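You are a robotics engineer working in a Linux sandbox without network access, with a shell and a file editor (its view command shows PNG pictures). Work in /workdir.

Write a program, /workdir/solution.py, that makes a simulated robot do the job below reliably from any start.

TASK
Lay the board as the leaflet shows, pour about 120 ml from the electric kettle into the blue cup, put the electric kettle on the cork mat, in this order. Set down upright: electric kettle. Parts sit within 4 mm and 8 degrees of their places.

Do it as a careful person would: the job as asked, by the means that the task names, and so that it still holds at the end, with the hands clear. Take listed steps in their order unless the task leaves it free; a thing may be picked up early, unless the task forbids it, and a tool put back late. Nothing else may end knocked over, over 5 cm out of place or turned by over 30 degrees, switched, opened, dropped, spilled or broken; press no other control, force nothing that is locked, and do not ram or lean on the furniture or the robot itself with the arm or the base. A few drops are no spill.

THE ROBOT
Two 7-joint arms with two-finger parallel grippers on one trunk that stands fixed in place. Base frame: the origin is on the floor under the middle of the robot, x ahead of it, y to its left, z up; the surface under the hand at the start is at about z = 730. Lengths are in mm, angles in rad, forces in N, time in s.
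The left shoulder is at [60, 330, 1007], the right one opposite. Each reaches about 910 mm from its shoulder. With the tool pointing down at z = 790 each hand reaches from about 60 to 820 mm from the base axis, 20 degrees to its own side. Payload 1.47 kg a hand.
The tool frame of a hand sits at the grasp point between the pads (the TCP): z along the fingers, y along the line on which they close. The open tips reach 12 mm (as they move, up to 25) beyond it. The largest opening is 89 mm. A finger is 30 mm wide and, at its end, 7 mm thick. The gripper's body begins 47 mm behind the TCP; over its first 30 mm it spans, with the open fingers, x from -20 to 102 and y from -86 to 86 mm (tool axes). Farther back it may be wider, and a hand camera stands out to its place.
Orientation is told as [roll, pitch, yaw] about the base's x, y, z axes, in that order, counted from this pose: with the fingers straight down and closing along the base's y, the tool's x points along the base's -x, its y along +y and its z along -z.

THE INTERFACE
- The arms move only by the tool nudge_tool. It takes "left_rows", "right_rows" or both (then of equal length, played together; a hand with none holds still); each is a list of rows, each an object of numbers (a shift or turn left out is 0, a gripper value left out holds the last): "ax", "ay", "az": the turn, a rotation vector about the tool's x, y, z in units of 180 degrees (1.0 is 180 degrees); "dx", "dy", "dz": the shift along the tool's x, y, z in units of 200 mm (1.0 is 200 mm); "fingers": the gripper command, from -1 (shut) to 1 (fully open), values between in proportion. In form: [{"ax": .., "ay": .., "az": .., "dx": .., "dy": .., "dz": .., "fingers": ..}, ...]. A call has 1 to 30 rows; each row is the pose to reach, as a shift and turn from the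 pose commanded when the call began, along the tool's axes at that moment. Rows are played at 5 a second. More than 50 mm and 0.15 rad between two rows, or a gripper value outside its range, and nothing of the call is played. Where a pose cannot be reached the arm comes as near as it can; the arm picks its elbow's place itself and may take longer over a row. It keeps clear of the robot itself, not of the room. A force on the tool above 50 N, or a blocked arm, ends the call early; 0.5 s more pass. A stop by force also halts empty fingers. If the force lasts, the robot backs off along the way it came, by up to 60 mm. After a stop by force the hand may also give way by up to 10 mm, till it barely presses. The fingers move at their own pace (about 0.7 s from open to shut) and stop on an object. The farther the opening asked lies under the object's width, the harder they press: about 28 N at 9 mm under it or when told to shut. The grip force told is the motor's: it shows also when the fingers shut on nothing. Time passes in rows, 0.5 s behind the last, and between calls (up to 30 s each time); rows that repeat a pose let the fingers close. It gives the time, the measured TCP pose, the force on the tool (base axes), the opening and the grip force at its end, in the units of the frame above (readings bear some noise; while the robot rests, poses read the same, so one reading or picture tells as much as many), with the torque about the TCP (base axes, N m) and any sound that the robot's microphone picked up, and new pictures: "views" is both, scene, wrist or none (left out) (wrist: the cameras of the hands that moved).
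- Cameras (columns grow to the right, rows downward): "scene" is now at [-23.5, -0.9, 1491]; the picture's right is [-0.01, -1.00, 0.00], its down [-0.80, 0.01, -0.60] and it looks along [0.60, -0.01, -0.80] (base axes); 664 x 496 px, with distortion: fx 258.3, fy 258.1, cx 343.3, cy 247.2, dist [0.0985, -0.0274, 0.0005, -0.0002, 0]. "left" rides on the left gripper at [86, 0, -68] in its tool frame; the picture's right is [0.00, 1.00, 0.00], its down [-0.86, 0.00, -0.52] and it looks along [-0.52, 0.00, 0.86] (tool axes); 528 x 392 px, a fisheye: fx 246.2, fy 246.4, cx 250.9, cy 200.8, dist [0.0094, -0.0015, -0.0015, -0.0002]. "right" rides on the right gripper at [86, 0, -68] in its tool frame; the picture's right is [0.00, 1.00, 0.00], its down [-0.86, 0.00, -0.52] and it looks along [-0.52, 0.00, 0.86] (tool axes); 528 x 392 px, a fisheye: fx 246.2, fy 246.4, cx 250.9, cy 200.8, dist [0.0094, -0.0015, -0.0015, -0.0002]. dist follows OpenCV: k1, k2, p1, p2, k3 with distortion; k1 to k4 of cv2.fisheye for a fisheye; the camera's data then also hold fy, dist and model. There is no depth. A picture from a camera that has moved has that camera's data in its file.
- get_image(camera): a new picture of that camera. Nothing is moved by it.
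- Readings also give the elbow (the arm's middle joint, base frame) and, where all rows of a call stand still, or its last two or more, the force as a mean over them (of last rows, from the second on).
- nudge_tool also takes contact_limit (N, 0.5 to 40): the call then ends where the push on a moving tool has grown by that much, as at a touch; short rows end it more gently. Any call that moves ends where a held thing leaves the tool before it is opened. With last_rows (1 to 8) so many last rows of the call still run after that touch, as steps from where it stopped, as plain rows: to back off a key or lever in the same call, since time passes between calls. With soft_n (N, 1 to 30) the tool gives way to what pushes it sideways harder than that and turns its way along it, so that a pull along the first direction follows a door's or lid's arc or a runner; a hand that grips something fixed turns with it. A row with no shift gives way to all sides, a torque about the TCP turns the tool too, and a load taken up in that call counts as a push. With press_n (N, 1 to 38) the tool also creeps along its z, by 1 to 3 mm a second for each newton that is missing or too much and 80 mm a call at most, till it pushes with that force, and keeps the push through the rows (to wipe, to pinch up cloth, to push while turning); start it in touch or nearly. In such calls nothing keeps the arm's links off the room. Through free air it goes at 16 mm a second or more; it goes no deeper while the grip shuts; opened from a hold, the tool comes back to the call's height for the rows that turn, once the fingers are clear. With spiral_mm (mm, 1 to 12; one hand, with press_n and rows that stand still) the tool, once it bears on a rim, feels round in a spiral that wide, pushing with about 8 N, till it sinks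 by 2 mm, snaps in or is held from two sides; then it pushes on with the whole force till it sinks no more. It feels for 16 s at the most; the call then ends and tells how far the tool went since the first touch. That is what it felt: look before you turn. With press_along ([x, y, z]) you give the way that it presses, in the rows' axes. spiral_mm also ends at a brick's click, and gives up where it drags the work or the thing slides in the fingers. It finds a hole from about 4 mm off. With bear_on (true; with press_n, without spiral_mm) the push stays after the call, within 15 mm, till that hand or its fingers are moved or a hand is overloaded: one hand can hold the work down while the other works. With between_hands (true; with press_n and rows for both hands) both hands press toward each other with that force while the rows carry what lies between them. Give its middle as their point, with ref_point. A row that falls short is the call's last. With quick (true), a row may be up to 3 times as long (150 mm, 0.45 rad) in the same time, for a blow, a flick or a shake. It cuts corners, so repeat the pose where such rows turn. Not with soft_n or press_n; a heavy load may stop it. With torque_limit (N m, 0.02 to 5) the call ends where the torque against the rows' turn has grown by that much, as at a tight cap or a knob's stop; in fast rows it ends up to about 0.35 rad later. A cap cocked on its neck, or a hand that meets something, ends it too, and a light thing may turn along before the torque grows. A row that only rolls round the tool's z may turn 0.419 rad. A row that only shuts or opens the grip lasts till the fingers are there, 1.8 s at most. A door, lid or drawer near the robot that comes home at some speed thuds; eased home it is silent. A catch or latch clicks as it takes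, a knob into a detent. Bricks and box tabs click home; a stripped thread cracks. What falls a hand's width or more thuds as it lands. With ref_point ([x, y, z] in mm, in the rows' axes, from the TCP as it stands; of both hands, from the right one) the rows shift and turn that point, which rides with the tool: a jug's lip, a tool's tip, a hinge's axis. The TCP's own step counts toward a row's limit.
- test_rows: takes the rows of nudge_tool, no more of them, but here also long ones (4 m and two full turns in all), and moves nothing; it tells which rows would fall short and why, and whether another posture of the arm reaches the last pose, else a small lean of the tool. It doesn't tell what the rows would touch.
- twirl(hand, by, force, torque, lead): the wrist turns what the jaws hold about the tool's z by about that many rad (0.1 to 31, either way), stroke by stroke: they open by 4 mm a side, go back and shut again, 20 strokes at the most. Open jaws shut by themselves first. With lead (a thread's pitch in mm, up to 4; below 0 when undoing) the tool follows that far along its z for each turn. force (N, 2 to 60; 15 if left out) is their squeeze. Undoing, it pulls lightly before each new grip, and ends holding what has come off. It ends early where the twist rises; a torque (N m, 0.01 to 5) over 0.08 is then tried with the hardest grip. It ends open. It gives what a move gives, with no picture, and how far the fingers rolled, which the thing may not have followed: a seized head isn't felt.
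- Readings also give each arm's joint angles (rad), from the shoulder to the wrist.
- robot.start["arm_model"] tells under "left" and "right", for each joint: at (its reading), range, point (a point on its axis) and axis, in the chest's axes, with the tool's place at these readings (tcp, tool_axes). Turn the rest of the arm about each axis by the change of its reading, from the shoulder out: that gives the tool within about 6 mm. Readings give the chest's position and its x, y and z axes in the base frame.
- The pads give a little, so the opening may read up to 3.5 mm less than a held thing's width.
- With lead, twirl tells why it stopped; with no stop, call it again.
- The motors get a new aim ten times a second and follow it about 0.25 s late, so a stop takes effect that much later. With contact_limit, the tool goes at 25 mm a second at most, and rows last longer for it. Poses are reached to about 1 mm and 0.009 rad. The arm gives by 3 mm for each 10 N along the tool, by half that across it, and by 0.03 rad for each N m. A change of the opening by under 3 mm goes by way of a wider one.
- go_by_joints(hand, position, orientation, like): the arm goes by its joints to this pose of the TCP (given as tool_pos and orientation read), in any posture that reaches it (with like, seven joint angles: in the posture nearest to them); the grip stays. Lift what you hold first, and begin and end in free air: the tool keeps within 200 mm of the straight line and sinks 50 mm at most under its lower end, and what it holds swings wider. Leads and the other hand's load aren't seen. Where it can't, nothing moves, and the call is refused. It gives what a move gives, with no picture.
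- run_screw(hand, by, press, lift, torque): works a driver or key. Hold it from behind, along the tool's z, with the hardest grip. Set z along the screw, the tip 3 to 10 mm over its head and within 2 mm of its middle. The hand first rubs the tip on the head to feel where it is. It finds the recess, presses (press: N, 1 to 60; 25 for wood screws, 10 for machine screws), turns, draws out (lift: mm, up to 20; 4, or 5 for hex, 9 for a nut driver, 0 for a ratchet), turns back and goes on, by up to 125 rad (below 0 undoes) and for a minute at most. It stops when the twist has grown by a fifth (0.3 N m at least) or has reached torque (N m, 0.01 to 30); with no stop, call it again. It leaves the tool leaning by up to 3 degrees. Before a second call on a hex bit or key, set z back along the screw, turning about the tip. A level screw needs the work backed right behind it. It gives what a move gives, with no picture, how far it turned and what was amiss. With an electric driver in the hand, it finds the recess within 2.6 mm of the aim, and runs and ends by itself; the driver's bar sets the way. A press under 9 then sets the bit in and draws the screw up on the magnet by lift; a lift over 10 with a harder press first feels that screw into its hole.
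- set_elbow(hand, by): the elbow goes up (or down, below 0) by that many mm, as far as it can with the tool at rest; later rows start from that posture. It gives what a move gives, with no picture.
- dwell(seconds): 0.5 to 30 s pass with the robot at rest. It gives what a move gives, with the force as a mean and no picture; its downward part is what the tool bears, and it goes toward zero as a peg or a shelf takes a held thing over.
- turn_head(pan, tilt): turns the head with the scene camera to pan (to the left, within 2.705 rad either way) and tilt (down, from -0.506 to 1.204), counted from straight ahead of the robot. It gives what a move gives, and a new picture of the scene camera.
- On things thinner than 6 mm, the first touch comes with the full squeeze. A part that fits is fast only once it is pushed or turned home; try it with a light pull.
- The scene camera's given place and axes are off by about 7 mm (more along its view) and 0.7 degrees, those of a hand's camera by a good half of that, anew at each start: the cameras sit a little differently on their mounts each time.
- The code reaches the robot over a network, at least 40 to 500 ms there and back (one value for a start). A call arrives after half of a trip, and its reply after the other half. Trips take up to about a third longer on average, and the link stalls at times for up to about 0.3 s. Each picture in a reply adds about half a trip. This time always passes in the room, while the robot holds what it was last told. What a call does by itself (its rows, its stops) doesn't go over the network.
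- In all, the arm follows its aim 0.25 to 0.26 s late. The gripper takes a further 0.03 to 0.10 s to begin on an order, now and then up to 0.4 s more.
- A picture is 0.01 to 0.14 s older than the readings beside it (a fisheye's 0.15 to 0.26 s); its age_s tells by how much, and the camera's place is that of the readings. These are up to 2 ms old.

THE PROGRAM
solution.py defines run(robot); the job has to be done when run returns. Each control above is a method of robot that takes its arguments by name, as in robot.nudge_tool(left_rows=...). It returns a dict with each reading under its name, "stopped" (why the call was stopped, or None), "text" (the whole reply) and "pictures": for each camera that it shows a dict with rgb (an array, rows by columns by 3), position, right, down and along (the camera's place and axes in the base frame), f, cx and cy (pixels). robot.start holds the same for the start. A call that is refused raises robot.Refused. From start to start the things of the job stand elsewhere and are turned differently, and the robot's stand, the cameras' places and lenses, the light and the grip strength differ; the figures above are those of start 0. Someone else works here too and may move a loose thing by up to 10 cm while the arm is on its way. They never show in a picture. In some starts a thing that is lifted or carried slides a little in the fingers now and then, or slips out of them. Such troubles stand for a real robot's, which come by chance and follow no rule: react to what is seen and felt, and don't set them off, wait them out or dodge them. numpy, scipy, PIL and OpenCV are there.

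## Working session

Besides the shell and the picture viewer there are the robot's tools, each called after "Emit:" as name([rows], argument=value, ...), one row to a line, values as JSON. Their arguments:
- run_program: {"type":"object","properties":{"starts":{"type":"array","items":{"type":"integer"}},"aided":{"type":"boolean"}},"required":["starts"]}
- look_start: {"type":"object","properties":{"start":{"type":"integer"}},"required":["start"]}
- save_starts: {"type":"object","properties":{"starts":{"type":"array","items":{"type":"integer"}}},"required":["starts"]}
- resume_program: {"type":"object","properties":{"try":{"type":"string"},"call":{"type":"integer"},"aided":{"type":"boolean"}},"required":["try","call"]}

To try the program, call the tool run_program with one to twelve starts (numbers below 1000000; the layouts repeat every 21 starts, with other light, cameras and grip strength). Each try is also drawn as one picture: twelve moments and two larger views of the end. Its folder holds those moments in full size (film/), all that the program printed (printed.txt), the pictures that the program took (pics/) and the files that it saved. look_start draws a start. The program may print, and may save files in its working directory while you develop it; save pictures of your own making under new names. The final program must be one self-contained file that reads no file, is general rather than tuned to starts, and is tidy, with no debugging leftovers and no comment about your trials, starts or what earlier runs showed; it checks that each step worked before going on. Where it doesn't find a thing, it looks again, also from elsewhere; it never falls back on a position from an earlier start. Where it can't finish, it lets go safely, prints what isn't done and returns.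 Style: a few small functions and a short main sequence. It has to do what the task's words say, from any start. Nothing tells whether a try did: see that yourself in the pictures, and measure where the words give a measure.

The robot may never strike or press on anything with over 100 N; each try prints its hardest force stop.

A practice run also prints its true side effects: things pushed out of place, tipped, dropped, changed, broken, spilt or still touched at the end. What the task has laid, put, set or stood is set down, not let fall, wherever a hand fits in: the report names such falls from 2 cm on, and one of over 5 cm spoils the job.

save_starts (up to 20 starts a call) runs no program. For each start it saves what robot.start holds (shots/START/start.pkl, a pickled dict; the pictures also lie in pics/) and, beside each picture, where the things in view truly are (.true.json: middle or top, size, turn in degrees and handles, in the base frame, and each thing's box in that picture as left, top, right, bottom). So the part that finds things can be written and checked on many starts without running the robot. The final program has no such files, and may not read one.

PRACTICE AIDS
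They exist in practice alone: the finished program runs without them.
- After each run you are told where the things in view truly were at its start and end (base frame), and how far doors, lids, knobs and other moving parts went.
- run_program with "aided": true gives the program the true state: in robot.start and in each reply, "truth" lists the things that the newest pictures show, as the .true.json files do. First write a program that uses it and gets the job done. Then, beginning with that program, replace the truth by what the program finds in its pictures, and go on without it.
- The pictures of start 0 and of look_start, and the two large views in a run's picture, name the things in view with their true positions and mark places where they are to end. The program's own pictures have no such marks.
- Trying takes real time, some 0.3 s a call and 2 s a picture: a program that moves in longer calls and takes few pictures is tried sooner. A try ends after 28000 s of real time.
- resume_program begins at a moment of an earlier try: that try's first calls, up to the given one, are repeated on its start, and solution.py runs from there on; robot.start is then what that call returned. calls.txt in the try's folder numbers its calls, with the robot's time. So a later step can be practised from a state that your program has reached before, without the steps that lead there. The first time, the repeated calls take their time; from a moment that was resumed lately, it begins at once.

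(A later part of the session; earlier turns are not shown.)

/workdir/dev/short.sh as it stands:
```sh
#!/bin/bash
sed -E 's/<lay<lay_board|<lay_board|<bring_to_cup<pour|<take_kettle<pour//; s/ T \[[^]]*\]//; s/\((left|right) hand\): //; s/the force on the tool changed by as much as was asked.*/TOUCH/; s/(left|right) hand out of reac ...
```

Emit:
run_program(starts=[84,85,86,87,88,89,90,91,92,93,94,63], aided=true)

```text
start 84: the program ran to its end; ended at 527 s after 317 calls; force stops 0; side effects: none; picture: runs/025_start84/film.png
truly, at the start (base frame, mm): serving board middle [466.0, -33.0, 750.0], turned 116.0 degrees; drink stick middle [402.0, 264.0, 790.0], turned -101.0 degrees; long teaspoon middle [434.0, 171.0, 757.0], turned -11.0 degrees; blue cup middle [560.0, 329.0, 774.0], turned 48.0 degrees; electric kettle middle [729.0, -495.0, 831.0], turned -6.0 degrees; cork mat middle [467.0, -287.0, 734.0], turned 84.0 degrees; crockery board middle [451.0, 254.0, 748.0], turned -101.0 degrees
truly, at the end (base frame, mm): serving board middle [466.0, -33.0, 750.0], turned 116.0 degrees; drink stick middle [426.0, -91.0, 794.0], turned 116.0 degrees; long teaspoon middle [433.0, 29.0, 749.0], turned -153.0 degrees; blue cup middle [497.0, -40.0, 778.0], turned 118.0 degrees; electric kettle middle [493.0, -313.0, 839.0], turned -44.0 degrees; cork mat middle [467.0, -287.0, 734.0], turned 84.0 degrees; kettle switch middle [533.0, -353.0, 937.0], turned to 0.0 degrees (shut 0.0, open 14.0); kettle lid middle [468.0, -289.0, 932.0], turned to -0.0 degrees (shut 0.0, open 82.0)
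truly, parts that move: kettle lid turns from 0 (shut) to 82 (open) degrees: -0 at the start, -0 to -0 on the way, -0 at the end; kettle switch turns from 0 (shut) to 14 (open) degrees: -0 at the start, -0 to -0 on the way, 0 at the end

start 85: the program ran to its end; ended at 481 s after 287 calls; force stops 0; side effects: none; picture: runs/025_start85/film.png
truly, at the start (base frame, mm): serving board middle [448.0, 48.0, 750.0], turned -88.0 degrees; drink stick middle [343.0, 316.0, 790.0], turned -90.0 degrees; long teaspoon middle [394.0, 231.0, 757.0], turned 0.0 degrees; blue cup middle [547.0, 304.0, 766.0], turned -91.0 degrees; electric kettle middle [672.0, -479.0, 831.0], turned -119.0 degrees; cork mat middle [379.0, -207.0, 734.0], turned 73.0 degrees; crockery board middle [393.0, 316.0, 748.0], turned -90.0 degrees
truly, at the end (base frame, mm): serving board middle [448.0, 48.0, 750.0], turned -88.0 degrees; drink stick middle [509.0, 86.0, 794.0], turned -88.0 degrees; long teaspoon middle [451.0, -23.0, 749.0], turned 3.0 degrees; blue cup middle [422.0, 66.0, 778.0], turned -88.0 degrees; electric kettle middle [403.0, -247.0, 839.0], turned -40.0 degrees; cork mat middle [379.0, -207.0, 734.0], turned 73.0 degrees; kettle switch middle [446.0, -284.0, 937.0], turned to 0.0 degrees (shut 0.0, open 14.0); kettle lid middle [376.0, -224.0, 932.0], turned to -0.0 degrees (shut 0.0, open 82.0)
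truly, parts that move: kettle switch turns from 0 (shut) to 14 (open) degrees: -0 at the start, -0 to -0 on the way, 0 at the end; kettle lid turns from 0 (shut) to 82 (open) degrees: -0 at the start, -0 to -0 on the way, -0 at the end

start 86: the program ran to its end; ended at 576 s after 324 calls; force stops 0; side effects: none; picture: runs/025_start86/film.png
truly, at the start (base frame, mm): serving board middle [354.0, -79.0, 750.0], turned 144.0 degrees; drink stick middle [337.0, 193.0, 790.0], turned -83.0 degrees; long teaspoon middle [398.0, 114.0, 757.0], turned 7.0 degrees; blue cup middle [476.0, 299.0, 774.0], turned -124.0 degrees; electric kettle middle [684.0, -465.0, 831.0], turned -50.0 degrees; cork mat middle [349.0, -404.0, 734.0], turned 67.0 degrees; crockery board middle [387.0, 199.0, 748.0], turned -83.0 degrees; cup middle [614.0, -167.0, 767.0], turned -86.0 degrees; serving leaflet middle [710.0, 191.0, 863.0], turned -79.0 degrees; silver sachet middle [587.0, -2.0, 733.0]
truly, at the end (base frame, mm): serving board middle [355.0, -79.0, 750.0], turned 145.0 degrees; drink stick middle [348.0, -149.0, 794.0], turned 145.0 degrees; long teaspoon middle [298.0, -37.0, 749.0], turned -126.0 degrees; blue cup middle [387.0, -70.0, 778.0], turned 144.0 degrees; electric kettle middle [376.0, -426.0, 839.0], turned -46.0 degrees; cork mat middle [349.0, -403.0, 734.0], turned 67.0 degrees; kettle switch middle [416.0, -467.0, 937.0], turned to 0.0 degrees (shut 0.0, open 14.0); kettle lid middle [352.0, -401.0, 932.0], turned to -0.0 degrees (shut 0.0, open 82.0)
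truly, parts that move: kettle lid turns from 0 (shut) to 82 (open) degrees: -0 at the start, -0 to -0 on the way, -0 at the end; kettle switch turns from 0 (shut) to 14 (open) degrees: -0 at the start, -0 to -0 on the way, 0 at the end

start 87: the program ran to its end; ended at 513 s after 296 calls; force stops 0; side effects: none; picture: runs/025_start87/film.png
truly, at the start (base frame, mm): serving board middle [490.0, 9.0, 750.0], turned 99.0 degrees; drink stick middle [379.0, 293.0, 790.0], turned -77.0 degrees; long teaspoon middle [446.0, 221.0, 757.0], turned 13.0 degrees; blue cup middle [604.0, 304.0, 766.0], turned 57.0 degrees; electric kettle middle [791.0, -350.0, 831.0], turned 105.0 degrees; cork mat middle [452.0, -306.0, 734.0], turned 151.0 degrees
truly, at the end (base frame, mm): serving board middle [490.0, 10.0, 750.0], turned 99.0 degrees; drink stick middle [433.0, -33.0, 794.0], turned 99.0 degrees; long teaspoon middle [479.0, 78.0, 749.0], turned -172.0 degrees; blue cup middle [516.0, -5.0, 778.0], turned 100.0 degrees; electric kettle middle [483.0, -331.0, 839.0], turned -45.0 degrees; cork mat middle [452.0, -306.0, 734.0], turned 151.0 degrees; kettle lid middle [458.0, -306.0, 932.0], turned to -0.0 degrees (shut 0.0, open 82.0); kettle switch middle [523.0, -370.0, 937.0], turned to 0.0 degrees (shut 0.0, open 14.0)
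truly, parts that move: kettle switch turns from 0 (shut) to 14 (open) degrees: -0 at the start, -0 to -0 on the way, 0 at the end; kettle lid turns from 0 (shut) to 82 (open) degrees: -0 at the start, -0 to -0 on the way, -0 at the end

start 88: the program ran to its end; ended at 506 s after 309 calls; force stops 0; side effects: none; picture: runs/025_start88/film.png
truly, at the start (base frame, mm): serving board middle [393.0, -37.0, 750.0], turned -174.0 degrees; drink stick middle [375.0, 202.0, 790.0], turned -91.0 degrees; long teaspoon middle [424.0, 117.0, 757.0], turned -1.0 degrees; blue cup middle [504.0, 302.0, 774.0], turned 150.0 degrees; electric kettle middle [706.0, -466.0, 831.0], turned -4.0 degrees; cork mat middle [420.0, -324.0, 734.0], turned -52.0 degrees; kettle lid middle [671.0, -463.0, 924.0], turned to -0.0 degrees (shut 0.0, open 82.0); cup middle [664.0, -217.0, 767.0], turned -86.0 degrees; saucer middle [663.0, -200.0, 741.0], turned -90.0 degrees; silver sachet middle [637.0, -52.0, 733.0]; crockery board middle [425.0, 202.0, 748.0], turned -91.0 degrees
truly, at the end (base frame, mm): serving board middle [391.0, -37.0, 750.0], turned -175.0 degrees; drink stick middle [432.0, -95.0, 794.0], turned -175.0 degrees; long teaspoon middle [322.0, -45.0, 749.0], turned -86.0 degrees; blue cup middle [410.0, -7.0, 778.0], turned -179.0 degrees; electric kettle middle [447.0, -346.0, 839.0], turned -45.0 degrees; cork mat middle [420.0, -324.0, 734.0], turned -52.0 degrees; kettle switch middle [487.0, -387.0, 937.0], turned to 0.0 degrees (shut 0.0, open 14.0); kettle lid middle [422.0, -321.0, 932.0], turned to -0.0 degrees (shut 0.0, open 82.0)
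truly, parts that move: kettle lid turns from 0 (shut) to 82 (open) degrees: -0 at the start, -0 to -0 on the way, -0 at the end; kettle switch turns from 0 (shut) to 14 (open) degrees: -0 at the start, -0 to -0 on the way, 0 at the end

start 89: the program ran to its end; ended at 475 s after 275 calls; force stops 0; side effects: none; picture: runs/025_start89/film.png
truly, at the start (base frame, mm): serving board middle [399.0, -81.0, 750.0], turned 167.0 degrees; drink stick middle [279.0, 231.0, 790.0], turned -74.0 degrees; long teaspoon middle [351.0, 163.0, 757.0], turned 16.0 degrees; blue cup middle [359.0, 324.0, 774.0], turned 148.0 degrees; electric kettle middle [769.0, -395.0, 831.0], turned -101.0 degrees; cork mat middle [461.0, -377.0, 734.0], turned 22.0 degrees; cup middle [614.0, -167.0, 767.0], turned -86.0 degrees; saucer middle [613.0, -150.0, 741.0], turned -90.0 degrees; crockery board middle [327.0, 245.0, 748.0], turned -74.0 degrees
truly, at the end (base frame, mm): serving board middle [399.0, -81.0, 750.0], turned 167.0 degrees; drink stick middle [420.0, -150.0, 794.0], turned 167.0 degrees; long teaspoon middle [331.0, -65.0, 749.0], turned -103.0 degrees; blue cup middle [426.0, -60.0, 778.0], turned 168.0 degrees; electric kettle middle [486.0, -402.0, 839.0], turned -43.0 degrees; cork mat middle [461.0, -376.0, 734.0], turned 22.0 degrees; kettle lid middle [461.0, -378.0, 932.0], turned to -0.0 degrees (shut 0.0, open 82.0); kettle switch middle [527.0, -441.0, 937.0], turned to 0.0 degrees (shut 0.0, open 14.0)
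truly, parts that move: kettle lid turns from 0 (shut) to 82 (open) degrees: -0 at the start, -0 to -0 on the way, -0 at the end; kettle switch turns from 0 (shut) to 14 (open) degrees: 0 at the start, 0 to 0 on the way, 0 at the end

start 90: the program ran to its end; ended at 583 s after 294 calls; force stops 0; side effects: none; picture: runs/025_start90/film.png
truly, at the start (base frame, mm): serving board middle [411.0, 57.0, 750.0], turned -177.0 degrees; drink stick middle [327.0, 371.0, 790.0], turned -90.0 degrees; long teaspoon middle [378.0, 286.0, 757.0], turned 0.0 degrees; blue cup middle [485.0, 459.0, 772.0], turned -93.0 degrees; electric kettle middle [765.0, -399.0, 831.0], turned 70.0 degrees; cork mat middle [457.0, -323.0, 734.0], turned 53.0 degrees
truly, at the end (base frame, mm): serving board middle [410.0, 57.0, 750.0], turned -177.0 degrees; drink stick middle [448.0, -3.0, 794.0], turned -177.0 degrees; long teaspoon middle [341.0, 54.0, 749.0], turned -88.0 degrees; blue cup middle [429.0, 85.0, 778.0], turned -177.0 degrees; electric kettle middle [483.0, -344.0, 839.0], turned -45.0 degrees; cork mat middle [457.0, -323.0, 734.0], turned 53.0 degrees; kettle lid middle [459.0, -319.0, 932.0], turned to -0.0 degrees (shut 0.0, open 82.0); kettle switch middle [523.0, -384.0, 937.0], turned to 0.0 degrees (shut 0.0, open 14.0); crockery board middle [377.0, 371.0, 748.0], turned -90.0 degrees
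truly, parts that move: kettle switch turns from 0 (shut) to 14 (open) degrees: -0 at the start, -0 to -0 on the way, 0 at the end; kettle lid turns from 0 (shut) to 82 (open) degrees: -0 at the start, -0 to -0 on the way, -0 at the end

start 91: the program ran to its end; ended at 561 s after 276 calls; force stops 0; side effects: none; picture: runs/025_start91/film.png
truly, at the start (base frame, mm): serving board middle [395.0, 11.0, 750.0], turned 122.0 degrees; drink stick middle [311.0, 285.0, 790.0], turned -85.0 degrees; long teaspoon middle [369.0, 205.0, 757.0], turned 5.0 degrees; blue cup middle [314.0, 394.0, 774.0], turned 20.0 degrees; electric kettle middle [601.0, -349.0, 831.0], turned -85.0 degrees; cork mat middle [312.0, -258.0, 734.0], turned -17.0 degrees; kettle lid middle [598.0, -314.0, 924.0], turned to -0.0 degrees (shut 0.0, open 82.0); crockery board middle [361.0, 290.0, 748.0], turned -85.0 degrees
truly, at the end (base frame, mm): serving board middle [395.0, 11.0, 750.0], turned 122.0 degrees; drink stick middle [361.0, -52.0, 794.0], turned 122.0 degrees; long teaspoon middle [358.0, 70.0, 749.0], turned -148.0 degrees; blue cup middle [425.0, 7.0, 778.0], turned 122.0 degrees; electric kettle middle [339.0, -280.0, 839.0], turned -46.0 degrees; cork mat middle [312.0, -257.0, 734.0], turned -17.0 degrees; kettle switch middle [379.0, -321.0, 937.0], turned to 0.0 degrees (shut 0.0, open 14.0); kettle lid middle [315.0, -255.0, 932.0], turned to -0.0 degrees (shut 0.0, open 82.0)
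truly, parts that move: kettle lid turns from 0 (shut) to 82 (open) degrees: -0 at the start, -0 to -0 on the way, -0 at the end; kettle switch turns from 0 (shut) to 14 (open) degrees: -0 at the start, -0 to -0 on the way, 0 at the end

start 92: the program ran to its end; ended at 530 s after 325 calls; force stops 0; side effects: none; picture: runs/025_start92/film.png
truly, at the start (base frame, mm): serving board middle [407.0, 96.0, 750.0], turned -167.0 degrees; drink stick middle [351.0, 359.0, 790.0], turned -90.0 degrees; long teaspoon middle [401.0, 274.0, 757.0], turned 0.0 degrees; blue cup middle [551.0, 413.0, 766.0], turned 75.0 degrees; electric kettle middle [726.0, -322.0, 831.0], turned 71.0 degrees; cork mat middle [445.0, -201.0, 734.0], turned -59.0 degrees; kettle switch middle [744.0, -269.0, 929.0], turned to -0.0 degrees (shut 0.0, open 14.0); cup middle [664.0, -67.0, 767.0], turned -86.0 degrees; crockery board middle [401.0, 359.0, 748.0], turned -90.0 degrees; saucer middle [663.0, -50.0, 741.0], turned -90.0 degrees; kettle lid middle [714.0, -355.0, 924.0], turned to -0.0 degrees (shut 0.0, open 82.0); silver sachet middle [637.0, 98.0, 733.0]
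truly, at the end (base frame, mm): serving board middle [407.0, 96.0, 750.0], turned -167.0 degrees; drink stick middle [456.0, 44.0, 794.0], turned -167.0 degrees; long teaspoon middle [340.0, 81.0, 749.0], turned -77.0 degrees; blue cup middle [420.0, 122.0, 778.0], turned -164.0 degrees; electric kettle middle [473.0, -225.0, 839.0], turned -46.0 degrees; cork mat middle [445.0, -201.0, 734.0], turned -59.0 degrees; kettle switch middle [512.0, -266.0, 937.0], turned to 0.0 degrees (shut 0.0, open 14.0); kettle lid middle [448.0, -200.0, 932.0], turned to -0.0 degrees (shut 0.0, open 82.0); crockery board middle [400.0, 359.0, 748.0], turned -90.0 degrees
truly, parts that move: kettle switch turns from 0 (shut) to 14 (open) degrees: -0 at the start, -0 to -0 on the way, 0 at the end; kettle lid turns from 0 (shut) to 82 (open) degrees: -0 at the start, -0 to -0 on the way, -0 at the end

start 93: the program ran to its end; ended at 506 s after 319 calls; force stops 0; side effects: none; picture: runs/025_start93/film.png
truly, at the start (base frame, mm): serving board middle [367.0, -1.0, 750.0], turned -156.0 degrees; drink stick middle [281.0, 301.0, 790.0], turned -92.0 degrees; long teaspoon middle [327.0, 214.0, 757.0], turned -2.0 degrees; blue cup middle [383.0, 408.0, 774.0], turned -157.0 degrees; electric kettle middle [658.0, -372.0, 831.0], turned 29.0 degrees; cork mat middle [370.0, -283.0, 734.0], turned -61.0 degrees; cup middle [614.0, -117.0, 767.0], turned -86.0 degrees; kettle lid middle [628.0, -389.0, 924.0], turned to -0.0 degrees (shut 0.0, open 82.0); crockery board middle [331.0, 299.0, 748.0], turned -92.0 degrees; saucer middle [613.0, -100.0, 741.0], turned -90.0 degrees; kettle switch middle [708.0, -345.0, 929.0], turned to -0.0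 degrees (shut 0.0, open 14.0)
truly, at the end (base frame, mm): serving board middle [367.0, -1.0, 750.0], turned -156.0 degrees; drink stick middle [425.0, -44.0, 794.0], turned -156.0 degrees; long teaspoon middle [304.0, -28.0, 749.0], turned -66.0 degrees; blue cup middle [376.0, 30.0, 778.0], turned -155.0 degrees; electric kettle middle [396.0, -308.0, 839.0], turned -44.0 degrees; cork mat middle [370.0, -283.0, 734.0], turned -61.0 degrees; kettle switch middle [437.0, -347.0, 937.0], turned to 0.0 degrees (shut 0.0, open 14.0); kettle lid middle [371.0, -283.0, 932.0], turned to -0.0 degrees (shut 0.0, open 82.0)
truly, parts that move: kettle lid turns from 0 (shut) to 82 (open) degrees: -0 at the start, -0 to -0 on the way, -0 at the end; kettle switch turns from 0 (shut) to 14 (open) degrees: -0 at the start, -0 to -0 on the way, 0 at the end

start 94: the program ran to its end; ended at 458 s after 279 calls; force stops 0; side effects: none; picture: runs/025_start94/film.png
truly, at the start (base frame, mm): serving board middle [450.0, -29.0, 750.0], turned -89.0 degrees; drink stick middle [378.0, 267.0, 790.0], turned -93.0 degrees; long teaspoon middle [422.0, 179.0, 757.0], turned -3.0 degrees; blue cup middle [533.0, 274.0, 773.0], turned -155.0 degrees; electric kettle middle [693.0, -431.0, 831.0], turned -87.0 degrees; cork mat middle [387.0, -272.0, 734.0], turned -157.0 degrees; crockery board middle [428.0, 264.0, 748.0], turned -93.0 degrees
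truly, at the end (base frame, mm): serving board middle [451.0, -28.0, 750.0], turned -88.0 degrees; drink stick middle [513.0, 8.0, 794.0], turned -88.0 degrees; long teaspoon middle [453.0, -98.0, 749.0], turned 2.0 degrees; blue cup middle [424.0, -8.0, 778.0], turned -89.0 degrees; electric kettle middle [412.0, -296.0, 839.0], turned -45.0 degrees; cork mat middle [387.0, -272.0, 734.0], turned -157.0 degrees; kettle switch middle [451.0, -336.0, 937.0], turned to 0.0 degrees (shut 0.0, open 14.0); kettle lid middle [387.0, -271.0, 932.0], turned to -0.0 degrees (shut 0.0, open 82.0)
truly, parts that move: kettle switch turns from 0 (shut) to 14 (open) degrees: -0 at the start, -0 to -0 on the way, 0 at the end; kettle lid turns from 0 (shut) to 82 (open) degrees: -0 at the start, -0 to -0 on the way, -0 at the end

start 63: the program ran to its end; ended at 637 s after 386 calls; force stops 0; side effects: none; picture: runs/025_start63/film.png
truly, at the start (base frame, mm): serving board middle [466.0, -33.0, 750.0], turned 116.0 degrees; drink stick middle [402.0, 264.0, 790.0], turned -101.0 degrees; long teaspoon middle [434.0, 171.0, 757.0], turned -11.0 degrees; blue cup middle [560.0, 329.0, 774.0], turned 48.0 degrees; electric kettle middle [729.0, -495.0, 831.0], turned -6.0 degrees; cork mat middle [467.0, -287.0, 734.0], turned 84.0 degrees; crockery board middle [451.0, 254.0, 748.0], turned -101.0 degrees
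truly, at the end (base frame, mm): serving board middle [465.0, -33.0, 750.0], turned 116.0 degrees; drink stick middle [425.0, -92.0, 794.0], turned -64.0 degrees; long teaspoon middle [432.0, 27.0, 749.0], turned -153.0 degrees; blue cup middle [496.0, -41.0, 778.0], turned 116.0 degrees; electric kettle middle [486.0, -321.0, 839.0], turned -40.0 degrees; cork mat middle [467.0, -286.0, 734.0], turned 84.0 degrees; kettle lid middle [460.0, -298.0, 932.0], turned to -0.0 degrees (shut 0.0, open 82.0); kettle switch middle [530.0, -357.0, 937.0], turned to 0.0 degrees (shut 0.0, open 14.0)
truly, parts that move: kettle lid turns from 0 (shut) to 82 (open) degrees: -0 at the start, -0 to -0 on the way, -0 at the end; kettle switch turns from 0 (shut) to 14 (open) degrees: -0 at the start, -0 to -0 on the way, 0 at the end
```

```bash
cd /workdir && cat sm.sh && ./sm.sh '025_*' | head -150
```

```text
#!/bin/bash
# sm.sh runglob: one-line-per-event summary
for R in /workdir/runs/$1; do L=$R/log.txt
echo "== $(basename $R) grasps: $(grep -oP '  grasp \K(drink|teas|blue)' $L | cut -c1 | tr -d '\n') turns $(grep -c ' turning ' $L) dabs $(grep -c '! nu.*sink_to<feel_into' $L) $(grep -oP '  heading \S+' $L | tr -d '\n') $(grep -oP '=water.*' $L| tr -d '\n') $(cat $R/printed.txt | head -2)"
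grep -E '=FINAL|=weight|left the tool|CRASH|MOVED|passed its limit|blocked' $L | head -${2:-6} | /workdir/dev/short.sh 140
done
== 025_start63 grasps: dddtb turns 1 dabs 3   heading -60 =water [122, 119, 121] 
43/78 ! nu l [407.8 162.8 877.9] F [0. -0.2 0.5] g 0.0 21.1 carry<set_in_place row 10 the held thing left the tool; the commanded pose is no
74/130 !MOVED crockery board [451.0, 254.0, 748.0] [452.0, 245.0, 748.0] -101.0 -102.0
75/132 !MOVED crockery board [452.0, 245.0, 748.0] [448.0, 246.0, 748.0] -102.0 -103.0
86/148 ! nu l [404. -101.6 836.9] F [-0.2 -0.1 -0.2] g 0.0 21.1 sink_to<feel_into_slot<set_in_place row 6 the held thing left the tool; the 
386/637 =FINAL [-0.4 0.4 0.5 0. 0.] [2.3 2.9 0.3 -1. -5.] [0.2 1. 0. 0. 0.] kettle [-9. -11.5 7.5] 0
== 025_start84 grasps: dtb turns 1 dabs 1   heading -50 =water [121, 121, 122] 
317/527 =FINAL [-0.4 -0.6 0.5 0. 0.] [2.3 0.9 0.3 -1. -5.] [0.2 -0. 0. -2. 0.] kettle [-0.3 -0.6 7.5] 0
== 025_start85 grasps: dtb turns 0 dabs 0   heading -50 =water [117, 117, 118] 
287/481 =FINAL [-0.3 -0.9 0.5 0. 0.] [-0.6 1. 0.3 -1. -5.] [0.3 1.1 0. 0. 0.] kettle [-4. -16.5 7.5] 0
== 025_start86 grasps: dttb turns 0 dabs 3   heading -10 =water [115, 117, 116] 
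92/170 ! nu l [403. 114.7 820.3] F [0. 0.3 0.4] g 0.1 22.6 set_in_place row 7 the held thing left the tool; the commanded pose is now the
324/576 =FINAL [0.1 -0.9 0.5 0. 0.] [-0.3 -1.8 0.3 1. 0.] [-1.3 0. 0. 1. 0.] kettle [1.6 3.3 7.5] 0
== 025_start87 grasps: dtb turns 1 dabs 0   heading -60 =water [118, 118, 120] 
296/513 =FINAL [1.2 -1.3 0.5 0. 0.] [0. 1.1 0.3 1. 0.] [1.8 -0.8 0. -1. 0.] kettle [5.2 0.8 7.5] 0
== 025_start88 grasps: dtb turns 1 dabs 0   heading -40 =water [118, 118, 118] 
47/82 !MOVED serving board [393.0, -37.0, 750.0] [391.0, -37.0, 750.0] -174.0 -175.0
309/506 =FINAL [-0.7 -0.7 0.5 0. 0.] [-0.7 1.9 0.3 1. 0.] [-1.3 -3.4 0. 4. 0.] kettle [1.2 3.8 7.5] 0
== 025_start89 grasps: dtb turns 0 dabs 0   heading -60 =water [121, 123, 122] 
275/475 =FINAL [-0.8 0.7 0.5 0. 0.] [-0.2 -0.3 0.3 -0. 0.] [-1.9 -1.1 0. -1. 0.] kettle [-1.7 -1.1 7.5] 0
== 025_start90 grasps: dtb turns 1 dabs 0   heading -40 =water [117, 117, 114] 
294/583 =FINAL [0.2 -0.1 0.5 0. 0.] [-0.9 -0.7 0.3 1. 0.] [-0.3 -2. 0. 0. 0.] kettle [0.2 4.8 7.5] 0
== 025_start91 grasps: dtb turns 0 dabs 0   heading -50 =water [117, 111, 110] 
276/560 =FINAL [-0. 0.5 0.5 0. 0.] [-0.1 0.4 0.3 -0. 0.] [1.8 0.3 0. 0. 0.] kettle [1.6 3.3 7.5] 0
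== 025_start92 grasps: dtb turns 2 dabs 0   heading -40 =water [118, 117, 118] 
325/530 =FINAL [-1. -0.5 0.5 0. 0.] [-1.2 -0.7 0.3 0. 0.] [0.9 2.9 0. -3. 0.] kettle [2.6 2.3 7.5] 0
== 025_start93 grasps: dtb turns 1 dabs 0   heading -30 =water [121, 118, 119] 
319/506 =FINAL [-0.8 0.6 0.5 0. 0.] [-0.9 -1.5 0.3 0. 0.] [-0.9 -0. 0. -1. 0.] kettle [-0.3 0.4 7.5] 0
== 025_start94 grasps: dtb turns 0 dabs 0   heading -50 =water [123, 123, 120] 
279/458 =FINAL [-1.3 1.1 0.5 0. 0.] [0.4 0. 0.3 0. 0.] [1.3 -0.9 0. 1. 0.] kettle [-0.8 1.8 7.5] 0
```

```bash
cd /workdir; cat build.sh; wc -l src/*
```

```text
#!/bin/bash
# ./build.sh dev [extra.py] | final   (final strips the log lines)
cd /workdir; cat src/*.py > solution.py
[ -n "$2" ] && cat $2 >> solution.py
if [ "$1" = dev ]; then cat dev/shim.py >> solution.py; else sed -i '/^ *log(/d' solution.py; fi
python3 -m py_compile solution.py && wc -l solution.py
   99 src/10_geometry.py
  103 src/20_shapes.py
  251 src/30_vision.py
  215 src/40_arms.py
  156 src/50_table.py
  183 src/60_lay.py
  118 src/70_kettle.py
  153 src/80_pour.py
   34 src/90_main.py
 1312 total
```

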